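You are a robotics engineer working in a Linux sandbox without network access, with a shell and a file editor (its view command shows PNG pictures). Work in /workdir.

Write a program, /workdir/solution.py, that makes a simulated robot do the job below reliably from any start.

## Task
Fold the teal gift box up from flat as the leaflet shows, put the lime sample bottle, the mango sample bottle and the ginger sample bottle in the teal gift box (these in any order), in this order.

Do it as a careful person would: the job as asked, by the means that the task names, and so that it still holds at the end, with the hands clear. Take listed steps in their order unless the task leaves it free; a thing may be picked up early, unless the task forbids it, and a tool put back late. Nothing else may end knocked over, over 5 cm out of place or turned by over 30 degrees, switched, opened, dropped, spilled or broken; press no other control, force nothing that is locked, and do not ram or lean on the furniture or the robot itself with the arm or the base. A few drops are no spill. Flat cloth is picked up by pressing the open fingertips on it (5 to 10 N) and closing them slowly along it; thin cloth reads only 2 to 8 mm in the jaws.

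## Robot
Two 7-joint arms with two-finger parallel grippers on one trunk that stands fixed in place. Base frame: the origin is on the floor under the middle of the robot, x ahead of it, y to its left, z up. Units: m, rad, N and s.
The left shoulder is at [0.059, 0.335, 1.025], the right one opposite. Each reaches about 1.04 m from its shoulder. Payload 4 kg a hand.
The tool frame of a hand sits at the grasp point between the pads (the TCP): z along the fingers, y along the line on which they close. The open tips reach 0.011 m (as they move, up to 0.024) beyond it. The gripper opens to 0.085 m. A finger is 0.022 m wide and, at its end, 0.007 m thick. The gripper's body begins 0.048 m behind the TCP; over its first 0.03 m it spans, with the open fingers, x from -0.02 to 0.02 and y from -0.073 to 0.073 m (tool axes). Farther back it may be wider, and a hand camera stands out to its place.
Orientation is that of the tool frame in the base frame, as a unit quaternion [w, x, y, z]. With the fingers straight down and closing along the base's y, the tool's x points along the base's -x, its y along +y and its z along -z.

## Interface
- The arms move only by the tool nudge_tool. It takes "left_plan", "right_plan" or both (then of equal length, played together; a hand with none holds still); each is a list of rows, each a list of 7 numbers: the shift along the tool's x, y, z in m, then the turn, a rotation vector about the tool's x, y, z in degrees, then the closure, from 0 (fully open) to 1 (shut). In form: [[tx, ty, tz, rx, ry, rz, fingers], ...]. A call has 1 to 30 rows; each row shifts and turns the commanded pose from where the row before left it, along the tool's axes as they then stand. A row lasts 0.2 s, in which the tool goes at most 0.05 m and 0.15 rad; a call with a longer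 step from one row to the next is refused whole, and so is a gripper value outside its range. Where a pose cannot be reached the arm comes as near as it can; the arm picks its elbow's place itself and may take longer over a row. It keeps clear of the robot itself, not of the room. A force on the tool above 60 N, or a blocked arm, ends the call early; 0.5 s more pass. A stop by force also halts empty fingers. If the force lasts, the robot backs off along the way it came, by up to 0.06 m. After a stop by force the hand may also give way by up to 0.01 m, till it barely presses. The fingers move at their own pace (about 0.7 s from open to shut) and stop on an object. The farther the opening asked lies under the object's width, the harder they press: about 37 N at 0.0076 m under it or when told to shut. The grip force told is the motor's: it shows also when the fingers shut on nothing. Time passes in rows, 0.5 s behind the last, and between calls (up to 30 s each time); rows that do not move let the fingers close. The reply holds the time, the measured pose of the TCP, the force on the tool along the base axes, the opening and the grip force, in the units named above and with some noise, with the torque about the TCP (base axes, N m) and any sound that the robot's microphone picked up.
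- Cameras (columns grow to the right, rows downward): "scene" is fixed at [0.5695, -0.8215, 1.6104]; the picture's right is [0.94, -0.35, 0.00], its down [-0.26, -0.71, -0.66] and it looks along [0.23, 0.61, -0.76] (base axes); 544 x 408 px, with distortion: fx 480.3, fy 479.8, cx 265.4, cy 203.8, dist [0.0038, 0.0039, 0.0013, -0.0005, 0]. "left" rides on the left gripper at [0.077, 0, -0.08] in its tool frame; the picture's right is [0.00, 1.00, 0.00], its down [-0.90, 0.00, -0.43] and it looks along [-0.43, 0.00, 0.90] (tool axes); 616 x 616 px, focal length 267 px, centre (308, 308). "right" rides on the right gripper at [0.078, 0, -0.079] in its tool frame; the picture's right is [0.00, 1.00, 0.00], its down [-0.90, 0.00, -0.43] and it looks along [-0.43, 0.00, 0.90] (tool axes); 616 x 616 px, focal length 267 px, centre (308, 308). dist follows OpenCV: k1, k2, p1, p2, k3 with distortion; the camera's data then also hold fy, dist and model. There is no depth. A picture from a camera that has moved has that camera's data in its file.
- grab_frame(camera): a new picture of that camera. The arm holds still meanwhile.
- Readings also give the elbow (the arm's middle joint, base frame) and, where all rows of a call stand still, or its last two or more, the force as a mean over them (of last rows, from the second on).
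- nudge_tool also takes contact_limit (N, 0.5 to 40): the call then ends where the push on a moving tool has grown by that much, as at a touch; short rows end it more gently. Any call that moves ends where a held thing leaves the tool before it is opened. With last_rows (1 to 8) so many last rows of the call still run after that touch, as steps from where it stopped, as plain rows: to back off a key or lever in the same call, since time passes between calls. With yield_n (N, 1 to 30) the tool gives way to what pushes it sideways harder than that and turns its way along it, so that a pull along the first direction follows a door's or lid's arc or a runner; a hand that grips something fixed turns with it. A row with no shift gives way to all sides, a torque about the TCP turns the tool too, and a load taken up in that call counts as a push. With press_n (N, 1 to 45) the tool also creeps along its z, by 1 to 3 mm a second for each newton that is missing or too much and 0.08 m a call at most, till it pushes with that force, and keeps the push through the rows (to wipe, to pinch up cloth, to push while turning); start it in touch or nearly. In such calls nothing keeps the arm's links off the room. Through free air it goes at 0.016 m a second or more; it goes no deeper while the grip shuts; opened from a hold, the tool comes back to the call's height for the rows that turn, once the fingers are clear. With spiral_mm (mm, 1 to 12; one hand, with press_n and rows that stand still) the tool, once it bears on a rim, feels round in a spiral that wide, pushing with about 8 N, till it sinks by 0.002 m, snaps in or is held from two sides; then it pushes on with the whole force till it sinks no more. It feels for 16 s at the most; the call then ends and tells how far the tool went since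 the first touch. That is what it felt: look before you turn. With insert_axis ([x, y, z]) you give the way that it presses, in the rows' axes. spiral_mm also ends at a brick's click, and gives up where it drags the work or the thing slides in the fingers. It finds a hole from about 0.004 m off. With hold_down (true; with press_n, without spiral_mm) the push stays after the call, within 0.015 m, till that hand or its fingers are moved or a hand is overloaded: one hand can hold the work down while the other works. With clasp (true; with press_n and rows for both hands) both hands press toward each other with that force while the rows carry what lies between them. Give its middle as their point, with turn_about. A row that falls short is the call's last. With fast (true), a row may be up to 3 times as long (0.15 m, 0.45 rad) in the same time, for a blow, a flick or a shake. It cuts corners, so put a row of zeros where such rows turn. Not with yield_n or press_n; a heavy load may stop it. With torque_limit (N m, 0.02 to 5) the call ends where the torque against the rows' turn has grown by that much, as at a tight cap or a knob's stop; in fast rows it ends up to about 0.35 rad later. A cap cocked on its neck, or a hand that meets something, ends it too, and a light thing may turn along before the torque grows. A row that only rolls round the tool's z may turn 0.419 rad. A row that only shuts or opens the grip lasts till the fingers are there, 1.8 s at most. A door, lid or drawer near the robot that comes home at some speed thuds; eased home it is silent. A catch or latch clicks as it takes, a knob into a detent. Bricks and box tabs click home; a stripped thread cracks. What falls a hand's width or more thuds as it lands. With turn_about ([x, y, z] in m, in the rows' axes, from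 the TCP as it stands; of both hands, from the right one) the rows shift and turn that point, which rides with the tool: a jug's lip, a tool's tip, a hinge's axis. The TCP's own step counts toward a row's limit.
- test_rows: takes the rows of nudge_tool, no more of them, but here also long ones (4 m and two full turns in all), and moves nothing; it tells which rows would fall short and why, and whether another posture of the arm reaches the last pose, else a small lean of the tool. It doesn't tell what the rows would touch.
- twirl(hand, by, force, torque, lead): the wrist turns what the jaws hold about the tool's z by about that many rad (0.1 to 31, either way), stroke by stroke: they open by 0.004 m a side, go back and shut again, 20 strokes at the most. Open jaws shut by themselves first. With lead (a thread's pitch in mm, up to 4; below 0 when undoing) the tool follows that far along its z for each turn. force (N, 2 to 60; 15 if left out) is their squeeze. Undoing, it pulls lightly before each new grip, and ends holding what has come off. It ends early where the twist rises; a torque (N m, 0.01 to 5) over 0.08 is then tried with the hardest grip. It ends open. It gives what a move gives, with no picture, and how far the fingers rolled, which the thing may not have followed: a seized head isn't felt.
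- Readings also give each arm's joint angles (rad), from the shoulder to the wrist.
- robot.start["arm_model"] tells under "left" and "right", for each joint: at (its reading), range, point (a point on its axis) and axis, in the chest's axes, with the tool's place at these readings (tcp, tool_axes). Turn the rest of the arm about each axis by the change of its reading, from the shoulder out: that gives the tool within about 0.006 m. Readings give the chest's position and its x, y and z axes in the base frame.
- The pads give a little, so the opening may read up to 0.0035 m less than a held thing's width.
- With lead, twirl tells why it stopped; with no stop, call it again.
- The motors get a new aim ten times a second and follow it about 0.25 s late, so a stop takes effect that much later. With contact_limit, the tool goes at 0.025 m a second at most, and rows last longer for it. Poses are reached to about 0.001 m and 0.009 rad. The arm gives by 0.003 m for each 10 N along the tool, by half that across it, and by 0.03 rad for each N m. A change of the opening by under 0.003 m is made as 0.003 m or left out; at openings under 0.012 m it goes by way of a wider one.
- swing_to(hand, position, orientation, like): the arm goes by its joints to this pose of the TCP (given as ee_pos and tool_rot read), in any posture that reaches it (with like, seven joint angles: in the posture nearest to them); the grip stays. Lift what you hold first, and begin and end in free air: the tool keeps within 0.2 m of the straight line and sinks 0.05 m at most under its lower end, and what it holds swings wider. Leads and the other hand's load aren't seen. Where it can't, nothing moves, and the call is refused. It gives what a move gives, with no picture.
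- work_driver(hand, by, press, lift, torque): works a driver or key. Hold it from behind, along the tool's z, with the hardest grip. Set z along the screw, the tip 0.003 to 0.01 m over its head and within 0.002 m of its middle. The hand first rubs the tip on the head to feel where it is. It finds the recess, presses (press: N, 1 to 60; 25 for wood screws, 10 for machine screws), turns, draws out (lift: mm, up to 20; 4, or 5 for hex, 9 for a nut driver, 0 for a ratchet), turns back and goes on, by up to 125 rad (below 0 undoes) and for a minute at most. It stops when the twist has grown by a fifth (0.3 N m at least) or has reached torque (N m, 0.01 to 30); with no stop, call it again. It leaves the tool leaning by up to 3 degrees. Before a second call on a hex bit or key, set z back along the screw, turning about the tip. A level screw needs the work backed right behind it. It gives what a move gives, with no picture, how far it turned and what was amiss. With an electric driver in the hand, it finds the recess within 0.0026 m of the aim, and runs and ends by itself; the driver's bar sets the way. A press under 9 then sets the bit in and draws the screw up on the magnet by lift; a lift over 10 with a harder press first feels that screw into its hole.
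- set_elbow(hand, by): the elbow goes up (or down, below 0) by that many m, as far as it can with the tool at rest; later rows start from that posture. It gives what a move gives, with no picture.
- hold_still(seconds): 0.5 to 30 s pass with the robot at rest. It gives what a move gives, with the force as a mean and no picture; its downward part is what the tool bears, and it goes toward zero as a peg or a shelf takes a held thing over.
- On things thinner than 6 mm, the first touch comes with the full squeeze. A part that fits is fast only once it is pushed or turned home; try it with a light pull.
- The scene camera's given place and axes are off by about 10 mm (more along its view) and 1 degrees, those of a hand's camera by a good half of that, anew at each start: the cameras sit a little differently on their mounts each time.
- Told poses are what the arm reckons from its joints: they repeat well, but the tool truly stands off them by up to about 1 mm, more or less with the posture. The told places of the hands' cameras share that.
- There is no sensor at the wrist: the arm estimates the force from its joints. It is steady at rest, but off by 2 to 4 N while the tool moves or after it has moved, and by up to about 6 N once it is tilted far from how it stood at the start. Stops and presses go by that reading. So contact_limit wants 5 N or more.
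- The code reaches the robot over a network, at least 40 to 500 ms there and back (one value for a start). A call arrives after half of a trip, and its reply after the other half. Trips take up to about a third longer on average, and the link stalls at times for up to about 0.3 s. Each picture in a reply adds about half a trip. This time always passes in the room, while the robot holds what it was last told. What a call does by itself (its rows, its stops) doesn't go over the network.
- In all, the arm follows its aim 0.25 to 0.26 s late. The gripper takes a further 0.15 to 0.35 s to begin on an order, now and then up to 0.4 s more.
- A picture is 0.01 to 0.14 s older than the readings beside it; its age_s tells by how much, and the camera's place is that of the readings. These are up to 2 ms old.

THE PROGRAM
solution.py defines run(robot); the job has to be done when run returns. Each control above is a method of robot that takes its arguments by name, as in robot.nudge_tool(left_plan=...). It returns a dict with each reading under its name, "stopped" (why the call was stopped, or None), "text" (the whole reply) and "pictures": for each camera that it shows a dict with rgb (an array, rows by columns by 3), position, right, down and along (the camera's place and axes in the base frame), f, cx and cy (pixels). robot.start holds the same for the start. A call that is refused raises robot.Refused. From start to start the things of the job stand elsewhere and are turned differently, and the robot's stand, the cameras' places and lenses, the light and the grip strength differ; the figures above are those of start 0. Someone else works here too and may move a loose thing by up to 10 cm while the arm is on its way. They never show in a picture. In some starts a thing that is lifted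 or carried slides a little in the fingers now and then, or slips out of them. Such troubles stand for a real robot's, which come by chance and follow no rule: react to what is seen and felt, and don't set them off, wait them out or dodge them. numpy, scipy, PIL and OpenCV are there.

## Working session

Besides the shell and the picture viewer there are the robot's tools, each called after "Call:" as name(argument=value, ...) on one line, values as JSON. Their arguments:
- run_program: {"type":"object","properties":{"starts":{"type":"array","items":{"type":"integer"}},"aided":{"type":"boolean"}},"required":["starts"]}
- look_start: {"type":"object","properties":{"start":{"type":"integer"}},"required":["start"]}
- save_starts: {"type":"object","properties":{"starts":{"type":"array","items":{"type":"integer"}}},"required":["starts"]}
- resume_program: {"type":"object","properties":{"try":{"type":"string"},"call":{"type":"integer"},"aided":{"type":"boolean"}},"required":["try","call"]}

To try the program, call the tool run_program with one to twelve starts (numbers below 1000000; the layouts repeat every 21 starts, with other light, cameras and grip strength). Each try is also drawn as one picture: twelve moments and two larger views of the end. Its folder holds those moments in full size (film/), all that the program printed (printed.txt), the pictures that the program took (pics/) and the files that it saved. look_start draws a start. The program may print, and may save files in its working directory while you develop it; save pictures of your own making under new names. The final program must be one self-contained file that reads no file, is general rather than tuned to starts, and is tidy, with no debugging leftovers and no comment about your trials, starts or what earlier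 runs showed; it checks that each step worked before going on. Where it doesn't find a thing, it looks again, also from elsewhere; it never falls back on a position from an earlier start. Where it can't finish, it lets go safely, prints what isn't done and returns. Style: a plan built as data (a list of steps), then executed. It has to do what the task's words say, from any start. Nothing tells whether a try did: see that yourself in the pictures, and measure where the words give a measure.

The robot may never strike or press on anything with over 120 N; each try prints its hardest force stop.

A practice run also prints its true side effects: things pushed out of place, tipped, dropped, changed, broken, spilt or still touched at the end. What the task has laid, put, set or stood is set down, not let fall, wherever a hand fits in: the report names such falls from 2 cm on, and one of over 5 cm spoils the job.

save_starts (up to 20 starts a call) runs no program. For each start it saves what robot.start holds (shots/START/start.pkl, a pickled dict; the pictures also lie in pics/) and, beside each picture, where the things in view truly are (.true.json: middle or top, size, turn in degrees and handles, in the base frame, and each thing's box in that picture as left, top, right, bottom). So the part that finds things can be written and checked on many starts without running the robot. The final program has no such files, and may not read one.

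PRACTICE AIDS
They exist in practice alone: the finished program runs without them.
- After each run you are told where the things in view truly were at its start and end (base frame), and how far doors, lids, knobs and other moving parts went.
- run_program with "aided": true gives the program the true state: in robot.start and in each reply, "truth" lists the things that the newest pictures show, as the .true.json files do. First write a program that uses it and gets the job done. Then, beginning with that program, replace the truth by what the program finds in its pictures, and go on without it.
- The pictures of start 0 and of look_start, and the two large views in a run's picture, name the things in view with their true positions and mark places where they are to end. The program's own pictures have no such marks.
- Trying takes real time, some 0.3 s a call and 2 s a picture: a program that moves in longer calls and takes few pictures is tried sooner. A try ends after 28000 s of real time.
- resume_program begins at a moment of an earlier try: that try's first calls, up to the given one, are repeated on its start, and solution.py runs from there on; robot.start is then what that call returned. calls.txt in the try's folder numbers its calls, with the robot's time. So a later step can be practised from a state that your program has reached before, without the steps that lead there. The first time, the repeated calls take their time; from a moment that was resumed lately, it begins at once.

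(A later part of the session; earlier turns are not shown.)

```bash
cd /workdir && ls && cat mk lg && wc -l src/*.py && cat src/a_base.py src/b_arm.py
```

```text
__pycache__
dv.py
fake.py
final.py
kin.py
lg
lib.py
mk
mont.py
pics
r.py
runs
shots
solution.py
src
start0
steps.py
t1.py
t2.py
t3.py
t4.py
truth.pkl
tt.py
v
vis.py
#!/bin/bash
cd /workdir; cat src/[a-f]_*.py > final.py; if [ "$1" = final ]; then cp final.py solution.py; else cat final.py src/dev.py "$@" > solution.py; fi; python3 -m py_compile solution.py && wc -l solution.py
#!/bin/bash
cd /workdir; d=$(ls -d runs/*|tail -1); date +%T; echo $d; sed -E "s/the commanded pose is now the measured one//" $d/log.txt | cut -c1-${1:-330}; tail -5 $d/printed.txt
   80 src/a_base.py
  133 src/b_arm.py
  143 src/c_box.py
  233 src/d_vision.py
   93 src/dev.py
  421 src/e_job.py
   48 src/f_plan.py
   14 src/x_collect.py
 1165 total
"""Fold the teal gift box up from its flat blank and stand the three sample bottles in it.

The right hand shifts, turns and holds the box; the left hand folds whatever hangs over the
board's front edge. Lengths are in metres and angles in degrees. In the box's own frame X runs
across it, away from the robot, and Y along it, toward the end that is being worked on.
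"""
from collections import namedtuple

import cv2
import numpy as np
from scipy.optimize import least_squares
from scipy.spatial.transform import Rotation

UP = np.array([0.0, 0.0, 1.0])
DOWN = np.diag([-1.0, 1.0, -1.0])

FULL_OPENING = 0.085
PAD_HALF_WIDTH = 0.011
PAD_THICKNESS = 0.007
WRIST_BEHIND_TCP = 0.31
CAMERA_IN_TOOL = np.array([0.077, 0.0, -0.08])

Pose = namedtuple("Pose", "p R opening")


class Trouble(Exception):
    """A step could not be done."""


# ---------------------------------------------------------------- geometry

def vec(*values):
    return np.array(values, float)


def rot(axis, angle):
    return Rotation.from_euler(axis, angle, degrees=True).as_matrix()


def cos(angle):
    return np.cos(np.radians(angle))


def sin(angle):
    return np.sin(np.radians(angle))


def wrap(angle, period=360):
    return (angle + period / 2) % period - period / 2


def bearing(v):
    return np.degrees(np.arctan2(v[1], v[0]))


def attitude(heading, lean=0.0, roll=180.0):
    """Fingers down, leaning back from the heading; at roll 180 the camera rides ahead."""
    return rot("z", heading) @ rot("y", -lean) @ rot("z", roll) @ DOWN


def tip_length(opening):
    """How far the fingertips reach beyond the TCP."""
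    return np.sqrt(0.0575 ** 2 - (opening / 2 - 0.0055) ** 2) - 0.033


def tips_at(point, R, opening=0.0, x=0.0, y=0.0):
    """The pose that puts the spot (x, y) of the fingertips' plane on the point."""
    return Pose(point - R @ vec(x, y, tip_length(opening)), R, opening)


def tips_against(point, normal, R, opening=0.0):
    """The pose in which the shut tips, or the open +y tip, rest on a face over the point."""
    y = opening / 2 + PAD_THICKNESS / 2 if opening else 0.0
    half = PAD_THICKNESS / 2 if opening else PAD_THICKNESS
    depth = abs(R[:, 0] @ normal) * PAD_HALF_WIDTH + abs(R[:, 1] @ normal) * half
    return tips_at(point + normal * depth, R, opening, y=y)


def shifted(pose, by, opening=None):
    return Pose(pose.p + by, pose.R, pose.opening if opening is None else opening)


# ---------------------------------------------------------------- arms

class Arm:
    """One arm, moved by absolute poses."""

    def __init__(self, robot, hand):
        self.robot, self.hand, self.reply = robot, hand, robot.start
        self.side = 1 if hand == "left" else -1
        chest = vec(*robot.start["chest position"])
        self.shoulder = chest + robot.start["arm_model"][hand]["point"][1]
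        self.aim = self.measured()
        self.mount = np.zeros(6)
        self.heard = ""

    def measured(self):
        w, x, y, z = self.reply[self.hand + "_tool_rot"]
        return Pose(vec(*self.reply[self.hand + "_ee_pos"]),
                    Rotation.from_quat([x, y, z, w]).as_matrix(), self.opening())

    def opening(self):
        return self.reply[self.hand + "_gripper_width"]

    def force(self):
        return vec(*self.reply[self.hand + "_force"])

    def take(self, reply):
        self.reply = reply
        self.heard += "".join(line for line in reply["text"].splitlines() if "heard" in line)

    def resync(self):
        """Take the measured pose as the commanded one."""
        self.aim = self.measured()._replace(opening=self.aim.opening)

    def wrist(self, pose):
        return pose.p - pose.R[:, 2] * WRIST_BEHIND_TCP - self.shoulder

    def posture(self, pose):
        """Joint angles, roughly, that reach the pose with the elbow up and the wrist unflipped."""
        wrist = self.wrist(pose)
        upper, fore, span = 0.421, 0.314, np.linalg.norm(wrist)
        elbow = np.arccos(np.clip((span ** 2 - upper ** 2 - fore ** 2) / (2 * upper * fore), -1, 1))
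        pitch = np.arccos(wrist[2] / span) - np.arctan2(fore * np.sin(elbow), upper + fore * np.cos(elbow))
        local = rot("z", -bearing(wrist)) @ pose.R
        bend = np.arctan2(local[0, 2], local[2, 2]) % (2 * np.pi) - pitch - elbow
        roll = np.arctan2(local[1, 0], -local[1, 1])
        return [-self.side * np.radians(bearing(wrist)), pitch, 0.0, elbow, 0.0, bend, -self.side * roll]

    def reaches(self, pose):
        return 0.29 < np.linalg.norm(self.wrist(pose)) < 0.715 and abs(self.posture(pose)[6]) < 2.7

    def swing(self, pose):
        """Go through free air to the pose, in a known posture."""
        x, y, z, w = Rotation.from_matrix(pose.R).as_quat().tolist()
        self.take(self.robot.swing_to(hand=self.hand, position=pose.p.tolist(), orientation=[w, x, y, z],
                                      like=[float(q) for q in self.posture(pose)]))
        self.aim = pose._replace(opening=self.aim.opening)
        if self.reply["stopped"]:
            self.resync()
            raise Trouble(f"the {self.hand} arm was stopped: {self.reply['stopped']}")

    def path(self, poses, step):
        path, last = [], self.aim
        for pose in poses:
            turn = Rotation.from_matrix(last.R.T @ pose.R).as_rotvec()
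            count = max(1, int(np.ceil(max(np.linalg.norm(pose.p - last.p) / step, np.linalg.norm(turn) / 0.13))))
            for k in np.arange(1, count + 1) / count:
                path.append(Pose(last.p + (pose.p - last.p) * k,
                                 last.R @ Rotation.from_rotvec(turn * k).as_matrix(), pose.opening))
            last = pose
        return path

    def attempt(self, *poses, step=0.04, **options):
        """Go straight from pose to pose; returns why the move was stopped, or None."""
        path = self.path(poses, step)
        for first in range(0, len(path), 30):
            rows = []
            for pose in path[first:first + 30]:
                turn = Rotation.from_matrix(self.aim.R.T @ pose.R).as_rotvec(degrees=True)
                closure = np.clip(1 - pose.opening / FULL_OPENING, 0, 1)
                rows.append([float(v) for v in (*self.aim.R.T @ (pose.p - self.aim.p), *turn, closure)])
                self.aim = pose
            self.take(self.robot.nudge_tool(**{self.hand + "_plan": rows}, **options))
            stopped = self.reply["stopped"] or ("out of reach" if "out of reach" in self.reply["text"] else None)
            if stopped:
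                self.resync()
                return stopped
        return None

    def move(self, *poses, **options):
        stopped = self.attempt(*poses, **options)
        if stopped:
            raise Trouble(f"the {self.hand} arm was stopped: {stopped}")

    def trace(self, *poses, step=0.04, **options):
        """A move that goes on when card merely slides out from between the fingers."""
        path = self.path(poses, step)
        while path:
            stopped = self.attempt(*path, **options)
            if not stopped:
                return
            if "left the tool" not in stopped:
                raise Trouble(f"the {self.hand} arm was stopped: {stopped}")
            path = path[1 + int(np.argmin([np.linalg.norm(pose.p - self.aim.p) for pose in path])):]

    def grip(self, opening):
        self.attempt(self.aim._replace(opening=opening))

    def rise(self, by):
        """Go straight up; this also ends a press."""
        self.resync()
        self.trace(shifted(self.aim, UP * 0.015), shifted(self.aim, UP * by), step=0.025)
        self.resync()

    def park(self):
        pose = Pose(self.shoulder + vec(0.38, -0.02 * self.side, -0.03), attitude(0), self.aim.opening)
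        if np.linalg.norm(pose.p - self.aim.p) > 0.01:
            self.swing(pose)

    def view(self, target, distance, lean=0, roll=180, heading=None):
        """A picture of the target, clear of the fingers; leans further where the reach needs it."""
        toward = bearing(target - self.shoulder)
        for R in [attitude(toward if heading is None else heading, lean, roll)] + [
                attitude(toward, lean + more, roll) for more in (10, 20, 30, 40)]:
            pose = Pose(target - R @ (distance * vec(-sin(7), 0, cos(7)) + CAMERA_IN_TOOL), R, self.aim.opening)
            if self.reaches(pose):
                self.swing(pose)
                return self.picture()
        raise Trouble(f"the {self.hand} arm cannot get a view of its work")

    def picture(self):
        return Picture(self.robot.grab_frame(camera=self.hand)["pictures"][self.hand], self.mount)
```

```bash
cd /workdir && cat src/c_box.py src/d_vision.py
```

```text
# ---------------------------------------------------------------- the things

CARD = 0.003
HALF_WIDTH, HALF_LENGTH, WALL_HEIGHT = 0.0615, 0.1134, 0.048
WALL_HALF_LENGTH, RIM_WIDTH = 0.110, 0.0066

BASE_SHAPE = [(-HALF_WIDTH, -HALF_LENGTH), (-HALF_WIDTH, HALF_LENGTH),
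              (HALF_WIDTH, HALF_LENGTH), (HALF_WIDTH, -HALF_LENGTH)]
WALL_SHAPE = [(0, -WALL_HALF_LENGTH), (0, WALL_HALF_LENGTH),
              (WALL_HEIGHT, WALL_HALF_LENGTH), (WALL_HEIGHT, -WALL_HALF_LENGTH)]
EAR_SHAPE = [(0, 0.004), (0, 0.0458), (0.0313, 0.044), (0.0573, 0.0308), (0.0573, 0.0084), (0.0525, 0.004)]
END_SHAPES = {"outer": (WALL_HEIGHT, 0.063, 0.063), "rim": (RIM_WIDTH, 0.0588, 0.0585),
              "inner": (0.046, 0.0585, 0.056)}


class Panel(namedtuple("Panel", "origin out across normal")):
    """A piece of card: `out` runs away from its crease, `normal` is what faced up in the blank."""

    def at(self, out, across=0.0, above=0.0):
        return self.origin + out * self.out + across * self.across + above * self.normal

    def folded(self, angle):
        return self._replace(out=self.out * cos(angle) + self.normal * sin(angle),
                             normal=self.normal * cos(angle) - self.out * sin(angle))


class Placed:
    """Level axes for something with a centre and a yaw."""

    @property
    def X(self):
        return vec(cos(self.yaw), sin(self.yaw), 0)

    @property
    def Y(self):
        return vec(-sin(self.yaw), cos(self.yaw), 0)

    def at(self, x, y=0.0, z=0.0):
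        return self.centre + x * self.X + y * self.Y + z * UP

    def local(self, point):
        return (point - self.centre) @ self.X, (point - self.centre) @ self.Y


class Bench(Placed, namedtuple("Bench", "centre yaw")):
    """A place on the board's front edge, with X pointing onto the board."""


class Box(Placed, namedtuple("Box", "centre yaw folds")):
    """The middle of the box's underside, its turn, and each crease's angle.

    Creases are named (part, side, end), with -1 or 1 along X and Y, and 0 where it doesn't apply.
    """

    def with_folds(self, folds):
        return self._replace(folds={**self.folds, **folds})

    def panels(self):
        """Each piece of card with its outline, by the name of its crease."""
        base = Panel(self.centre + UP * CARD / 2, self.X, self.Y, UP)
        panels = {"base": (base, BASE_SHAPE)}
        for side in (-1, 1):
            name = ("wall", side, 0)
            wall = Panel(base.at(side * HALF_WIDTH), side * self.X, self.Y, UP).folded(self.folds.get(name, 0))
            panels[name] = (wall, WALL_SHAPE)
            for end in (-1, 1):
                name = ("ear", side, end)
                ear = Panel(wall.at(0, end * WALL_HALF_LENGTH), end * self.Y, wall.out, wall.normal)
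                panels[name] = (ear.folded(self.folds.get(name, 0)), EAR_SHAPE)
        for end in (-1, 1):
            panel = Panel(base.at(0, end * HALF_LENGTH), end * self.Y, self.X, UP)
            for part, (length, near, far) in END_SHAPES.items():
                name = (part, 0, end)
                panel = panel.folded(self.folds.get(name, 0))
                panels[name] = (panel, [(0, -near), (0, near), (length, far), (length, -far)])
                panel = panel._replace(origin=panel.at(length))
        return panels

    def unfolded(self, name):
        """The named piece as it lies with its own crease flat."""
        return self.with_folds({name: 0}).panels()[name][0]

    def faces(self, eye):
        """The corners of each piece's face that is turned toward the eye."""
        faces = []
        for panel, shape in self.panels().values():
            above = np.sign((eye - panel.origin) @ panel.normal) * CARD / 2
            faces.append(panel.at(0, 0, above) + np.array(shape) @ np.array([panel.out, panel.across]))
        return faces

    def posts(self):
        """The finished box's walls as upright posts: rows of x, y, radius and top."""
        spots = [(side * HALF_WIDTH, y) for side in (-1, 1) for y in np.linspace(-0.11, 0.11, 31)]
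        spots += [(x, end * 0.108) for end in (-1, 1) for x in np.linspace(-0.06, 0.06, 17)]
        return [vec(*self.at(x, y)[:2], 0.004, self.centre[2] + 0.052) for x, y in spots]

    def contains(self, bottle):
        x, y = self.local(bottle.centre)
        return abs(x) < 0.045 and abs(y) < 0.09


BOTTLE_RADIUS, BOTTLE_MIDDLE, BOTTLE_HEIGHT = 0.02, 0.044, 0.091
BOTTLE_PROFILE = [(0.002, 0.02), (0.058, 0.02), (BOTTLE_HEIGHT, 0.012)]


class Bottle(namedtuple("Bottle", "centre yaw tilt")):
    """A bottle's middle; its cap is tilted from upright toward the yaw."""

    @property
    def axes(self):
        return rot("z", self.yaw) @ rot("y", self.tilt)

    def faces(self, eye):
        around = np.arange(0, 360, 20)
        rings = [np.stack([radius * cos(around), radius * sin(around), 0 * around + height - BOTTLE_MIDDLE], 1)
                 for height, radius in BOTTLE_PROFILE]
        return [self.centre + np.concatenate(rings) @ self.axes.T]

    def posts(self):
        spots = [(self.centre + self.axes[:, 2] * along, radius)
                 for along, radius in ((-0.03, 0.02), (0.004, 0.02), (0.034, 0.013))]
        return [vec(*spot[:2], radius, spot[2] + radius) for spot, radius in spots]


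def clearance(points, posts):
    """The least gap between the points and the posts."""
    if not posts:
        return np.inf
    posts = np.array(posts)
    beside = np.linalg.norm(points[:, None, :2] - posts[:, :2], axis=2) - posts[:, 2]
    above = points[:, None, 2] - posts[:, 3]
    return np.where(above > 0, np.hypot(np.maximum(beside, 0), above), beside).min()


def hand_points(pose):
    """Points on the outside of the fingers, the knuckles and the gripper's body."""
    tip, finger, knuckle = tip_length(pose.opening), pose.opening / 2 + 0.0115, pose.opening * 0.53 + 0.028
    sections = [(0.011, finger, tip), (0.011, finger, tip - 0.025), (0.016, knuckle, tip - 0.046),
                (0.02, knuckle, tip - 0.066), (0.02, 0.06, -0.08), (0.053, 0.045, -0.08), (0.053, 0.045, -0.12)]
    local = [(i * x, j * y, z) for x, y, z in sections for i in (-1, 0, 1) for j in (-1, -0.5, 0, 0.5, 1)]
    return pose.p + np.array(local) @ pose.R.T


# ---------------------------------------------------------------- pictures

class Picture:
    """A picture with its camera's place; `mount` corrects the place (shift, turn, in camera axes)."""

    def __init__(self, data, mount=np.zeros(6)):
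        self.data = data
        self.rgb = cv2.GaussianBlur(data["rgb"].astype(np.float32), (0, 0), 0.7)
        self.remount(mount)

    def remount(self, mount):
        told = np.array([self.data["right"], self.data["down"], self.data["along"]]).T
        self.eye = self.data["position"] + told @ mount[:3]
        self.axes = told @ Rotation.from_rotvec(mount[3:]).as_matrix()

    def project(self, points):
        local = (points - self.eye) @ self.axes
        flat = local[..., :2] / np.maximum(local[..., 2:], 0.01)
        return flat * self.data["f"] + (self.data["cx"] - 0.5, self.data["cy"] - 0.5)

    def sample(self, image, pixels):
        """The image's values at the pixels (rows, columns, 2); zero outside it."""
        pixels = pixels.astype(np.float32)
        return cv2.remap(image, pixels[..., 0], pixels[..., 1], cv2.INTER_LINEAR)

    def on_level(self, pixels, z):
        """Where the pixels' rays meet the height z."""
        flat = (pixels - (self.data["cx"] - 0.5, self.data["cy"] - 0.5)) / self.data["f"]
        rays = np.concatenate([flat, np.ones_like(flat[..., :1])], -1) @ self.axes.T
        return self.eye + rays * (z - self.eye[2]) / np.minimum(rays[..., 2:], -0.05)

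    def fill(self, outlines):
        mask = np.zeros(self.rgb.shape[:2], np.uint8)
        for outline in outlines:
            cv2.fillPoly(mask, [np.round(outline * 16).astype(np.int32)], 1, shift=4)
        return mask

    def silhouette(self, thing):
        return self.fill([cv2.convexHull(self.project(face).astype(np.float32)) for face in thing.faces(self.eye)])

    def blobs(self, mask, convex=False):
        """The mask's patches with their holes filled, largest first."""
        mask = cv2.morphologyEx(mask.astype(np.uint8), cv2.MORPH_OPEN, np.ones((3, 3)))
        mask = cv2.morphologyEx(mask, cv2.MORPH_CLOSE, np.ones((7, 7)))
        outlines = sorted(cv2.findContours(mask, cv2.RETR_EXTERNAL, cv2.CHAIN_APPROX_SIMPLE)[0],
                          key=cv2.contourArea, reverse=True)
        return [self.fill([cv2.convexHull(outline) if convex else outline])
                for outline in outlines[:5] if cv2.contourArea(outline) > 120]

    def spread(self, blob, z):
        """The middle, direction and area of a blob laid on the height z."""
        outline = max(cv2.findContours(blob, cv2.RETR_EXTERNAL, cv2.CHAIN_APPROX_SIMPLE)[0], key=cv2.contourArea)
        m = cv2.moments(self.on_level(outline[:, 0], z)[:, :2].astype(np.float32) * 1000)
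        area = max(m["m00"], 1e-6)
        return (vec(m["m10"] / area / 1000, m["m01"] / area / 1000, z),
                bearing([m["mu20"] - m["mu02"], 2 * m["mu11"]]) / 2, area)


def tealness(rgb):
    red, green, blue = np.moveaxis(rgb, -1, 0)
    return (np.minimum(green, blue) - red) / (np.maximum(green, blue) + 10)


TEAL = 0.15
BOTTLE_COLOURS = {
    "lime": lambda r, g, b: (g > 0.98 * r + 2) & (b < 0.6 * g),
    "mango": lambda r, g, b: (g > 0.42 * r) & (g < 0.92 * r) & (b < 0.25 * r) & (b < 0.42 * g) & (r > 30),
    "ginger": lambda r, g, b: (g < 0.6 * r - 2) & (b > 0.42 * g),
}


def overlap(one, other):
    return np.count_nonzero(one & other) / max(np.count_nonzero(one | other), 1)


def align(picture, blob, thing, turning=True):
    """Slide and turn the thing's model onto a blob; returns it and how well the two overlap."""
    middle, direction, _ = picture.spread(blob, thing.centre[2])
    thing = thing._replace(centre=middle)
    for _ in range(3):
        own = picture.silhouette(thing)
        if not own.any():
            return thing, 0.0
        own_middle, own_direction, _ = picture.spread(own, middle[2])
        thing = thing._replace(centre=thing.centre + middle - own_middle,
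                               yaw=thing.yaw + turning * wrap(direction - own_direction, 180))
    return thing, overlap(picture.silhouette(thing), blob)


def find_blank(picture):
    """The flat blank's rough place, with its distance judged by its size; None if not in view."""
    for blob in picture.blobs(tealness(picture.rgb) > TEAL):
        box = Box(picture.eye - UP * 0.35, 0.0, {})
        for _ in range(3):
            box, fit = align(picture, blob, box)
            if fit:
                areas = [picture.spread(mask, box.centre[2])[2] for mask in (picture.silhouette(box), blob)]
                box = box._replace(centre=picture.eye + (box.centre - picture.eye) * np.sqrt(areas[0] / areas[1]))
        if fit > 0.8 and picture.eye[2] - box.centre[2] < 0.7:
            return box
    return None


def find_box(picture, guesses):
    """The box's place and creases, starting from the guess that fits best, and how well it fits."""
    blobs = picture.blobs(tealness(picture.rgb) > TEAL)
    if not blobs:
        return guesses[0], 0.0
    box, _ = max((align(picture, blobs[0], guess) for guess in guesses), key=lambda fit: fit[1])
    free = [name for name, angle in box.folds.items() if angle and name[0] != "ear"]
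    start = vec(*box.centre[:2] * 1000, box.yaw, *[box.folds[name] for name in free])

    def placed(values):
        moved = box._replace(centre=vec(*values[:2] / 1000, box.centre[2]), yaw=values[2])
        return moved.with_folds(dict(zip(free, values[3:])))

    values = start
    for reach in (16, 8, 4):
        pairs = find_edges(picture, placed(values), reach)
        values = least_squares(lambda v: np.append(edge_errors(picture, placed(v), pairs), (v - start)[3:] / 12),
                               values, loss="soft_l1", f_scale=reach / 8, ftol=1e-4, max_nfev=15).x
    return placed(values), overlap(picture.silhouette(placed(values)), blobs[0])


def ear_angle(picture, box, ear):
    """A folded-in ear's angle, from its bare top edge amid the teal; None if there is none."""
    angles = np.arange(40, 136)
    flat = box.unfolded(ear)
    along = np.linspace(0.012, 0.055, 20)
    heights = np.interp(along, *zip(*EAR_SHAPE[1:4]))
    lines = np.array([[[flat.folded(angle).at(*spot, beside) for spot in zip(along, heights)]
                       for angle in angles] for beside in (-0.004, 0.0, 0.004)])
    left, middle, right = (tealness(picture.sample(picture.rgb, picture.project(line))) for line in lines)
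    depth = np.median(np.minimum(left, right) - middle, axis=1)
    return float(angles[depth.argmax()]) if depth.max() > 0.08 else None


def find_board_edge(picture, box):
    """The board's front edge before the flat blank, where the wood gives way to the white table."""
    inward = np.arange(-0.28, -0.05, 0.001)
    lanes = np.linspace(-0.2, 0.2, 41)
    rgb = picture.sample(picture.rgb, picture.project(box.centre + vec(1, 0, 0) * inward[:, None]
                                                      + vec(0, 1, 0) * lanes[:, None, None]))
    warmth = (rgb[..., 0] - rgb[..., 2]) / (rgb[..., 0] + 10)
    rise = (warmth[:, 4:] - warmth[:, :-4]) * (warmth[:, 4:] > 0.2) * (np.abs(warmth[:, :-4]) < 0.18)
    rise *= rgb[:, :-4].min(-1) > 10
    seen = rise.max(1) > 0.12
    if seen.sum() < 15:
        return None
    found = inward[2:-2][rise.argmax(1)][seen]
    fit = least_squares(lambda v: v[0] + v[1] * lanes[seen] - found, [np.median(found), 0.0],
                        loss="cauchy", f_scale=0.001)
    if (np.abs(fit.fun) < 0.002).sum() < 15:
        return None
    return Bench(box.centre + vec(fit.x[0], 0, 0), -np.degrees(np.arctan(fit.x[1])))


def find_bottle(pictures, name, level, plausible):
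    """The named bottle, standing or lying on the level, that best fits all views; and how well."""
    views = [(picture, picture.blobs(BOTTLE_COLOURS[name](*np.moveaxis(picture.rgb, -1, 0)), convex=True))
             for picture in pictures]
    shapes = [Bottle(UP * (level + BOTTLE_MIDDLE), 0.0, 0.0)]
    shapes += [Bottle(UP * (level + BOTTLE_RADIUS), yaw, 90.0) for yaw in (0, 90, 180, 270)]
    guesses = [align(picture, blob, shape, turning=shape.tilt > 0)[0]
               for picture, blobs in views for blob in blobs for shape in shapes]
    fits = [(None, 0.0)]
    for bottle in filter(plausible, guesses):
        overlaps = [max((overlap(picture.silhouette(bottle), blob) for blob in blobs), default=0.0)
                    for picture, blobs in views]
        fits.append((bottle, np.mean(overlaps) - 0.05 * (bottle.tilt > 0)))
    return max(fits, key=lambda fit: fit[1])


def find_edges(picture, box, reach):
    """Pair spots on the box's expected outline with the nearest edge of teal in the picture.

    Returns the spots as weights on the box's corners, the edges' pixels and their outward normals.
    """
    faces = [picture.project(face) for face in box.faces(picture.eye)]
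    corners, weights, normals, first = np.concatenate(faces), [], [], 0
    for name, face in zip(box.panels(), faces):
        raised_ear = name[0] == "ear" and box.folds.get(("wall", name[1], 0))
        for a in range(0 if raised_ear else len(face)):
            b = (a + 1) % len(face)
            along = face[b] - face[a]
            length = np.linalg.norm(along)
            normal = vec(along[1], -along[0]) / (length + 1e-9)
            for k in np.arange(3, min(length, 900) - 2, 4) / length:
                weights.append(np.zeros(len(corners)))
                weights[-1][[first + a, first + b]] = 1 - k, k
                normals.append(normal * np.sign(normal @ (face[a] - face.mean(0))))
        first += len(face)
    weights, normals = np.array(weights), np.array(normals)
    offsets = np.arange(-reach - 3, reach + 3.1, 0.5)
    pixels = (weights @ corners)[:, None] + normals[:, None] * offsets[:, None]
    free = picture.sample(picture.fill(faces), pixels)[:, (offsets > 1.5) & (offsets < 7)].max(1) < 0.5
    rgb = picture.sample(picture.rgb, pixels)
    teal, level = tealness(rgb) > TEAL, rgb @ vec(-1, 0.5, 0.5)
    drop = level[:, 4:-8] + level[:, 5:-7] - level[:, 7:-5] - level[:, 8:-4]
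    drop *= teal[:, :-12] & ~teal[:, 12:] & (rgb[:, 12:].max(-1) > 0)
    best = (drop / (1 + np.abs(offsets[6:-6]) / reach)).argmax(1)
    peak = np.maximum(drop, 0) ** 2 * (np.abs(np.arange(drop.shape[1]) - best[:, None]) <= 3)
    found = free & (peak.sum(1) > 0)
    edges = weights @ corners + normals * (peak @ offsets[6:-6] / (peak.sum(1) + 1e-9))[:, None]
    return weights[found], edges[found], normals[found]


def edge_errors(picture, box, pairs):
    weights, edges, normals = pairs
    corners = picture.project(np.concatenate(box.faces(picture.eye)))
    return ((weights @ corners - edges) * normals).sum(1)


def calibrate(pictures, box):
    """Find the camera's true mount and the flat blank's place from several views of it."""
    def apply(values):
        for picture in pictures:
            picture.remount(values[4:])
        return box._replace(centre=values[:3], yaw=np.degrees(values[3]))

    def errors(values):
        placed = apply(values)
        return np.concatenate([edge_errors(picture, placed, pair) for picture, pair in zip(pictures, pairs)]
                              + [values[4:] / 0.03])

    values = vec(*box.centre, np.radians(box.yaw), *np.zeros(6))
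    for reach in (30, 15, 6, 3):
        placed = apply(values)
        pairs = [find_edges(picture, placed, reach) for picture in pictures]
        values = least_squares(errors, values, loss="cauchy", f_scale=reach / 6, x_scale=0.001).x
    return apply(values), values[4:], errors(values)
```

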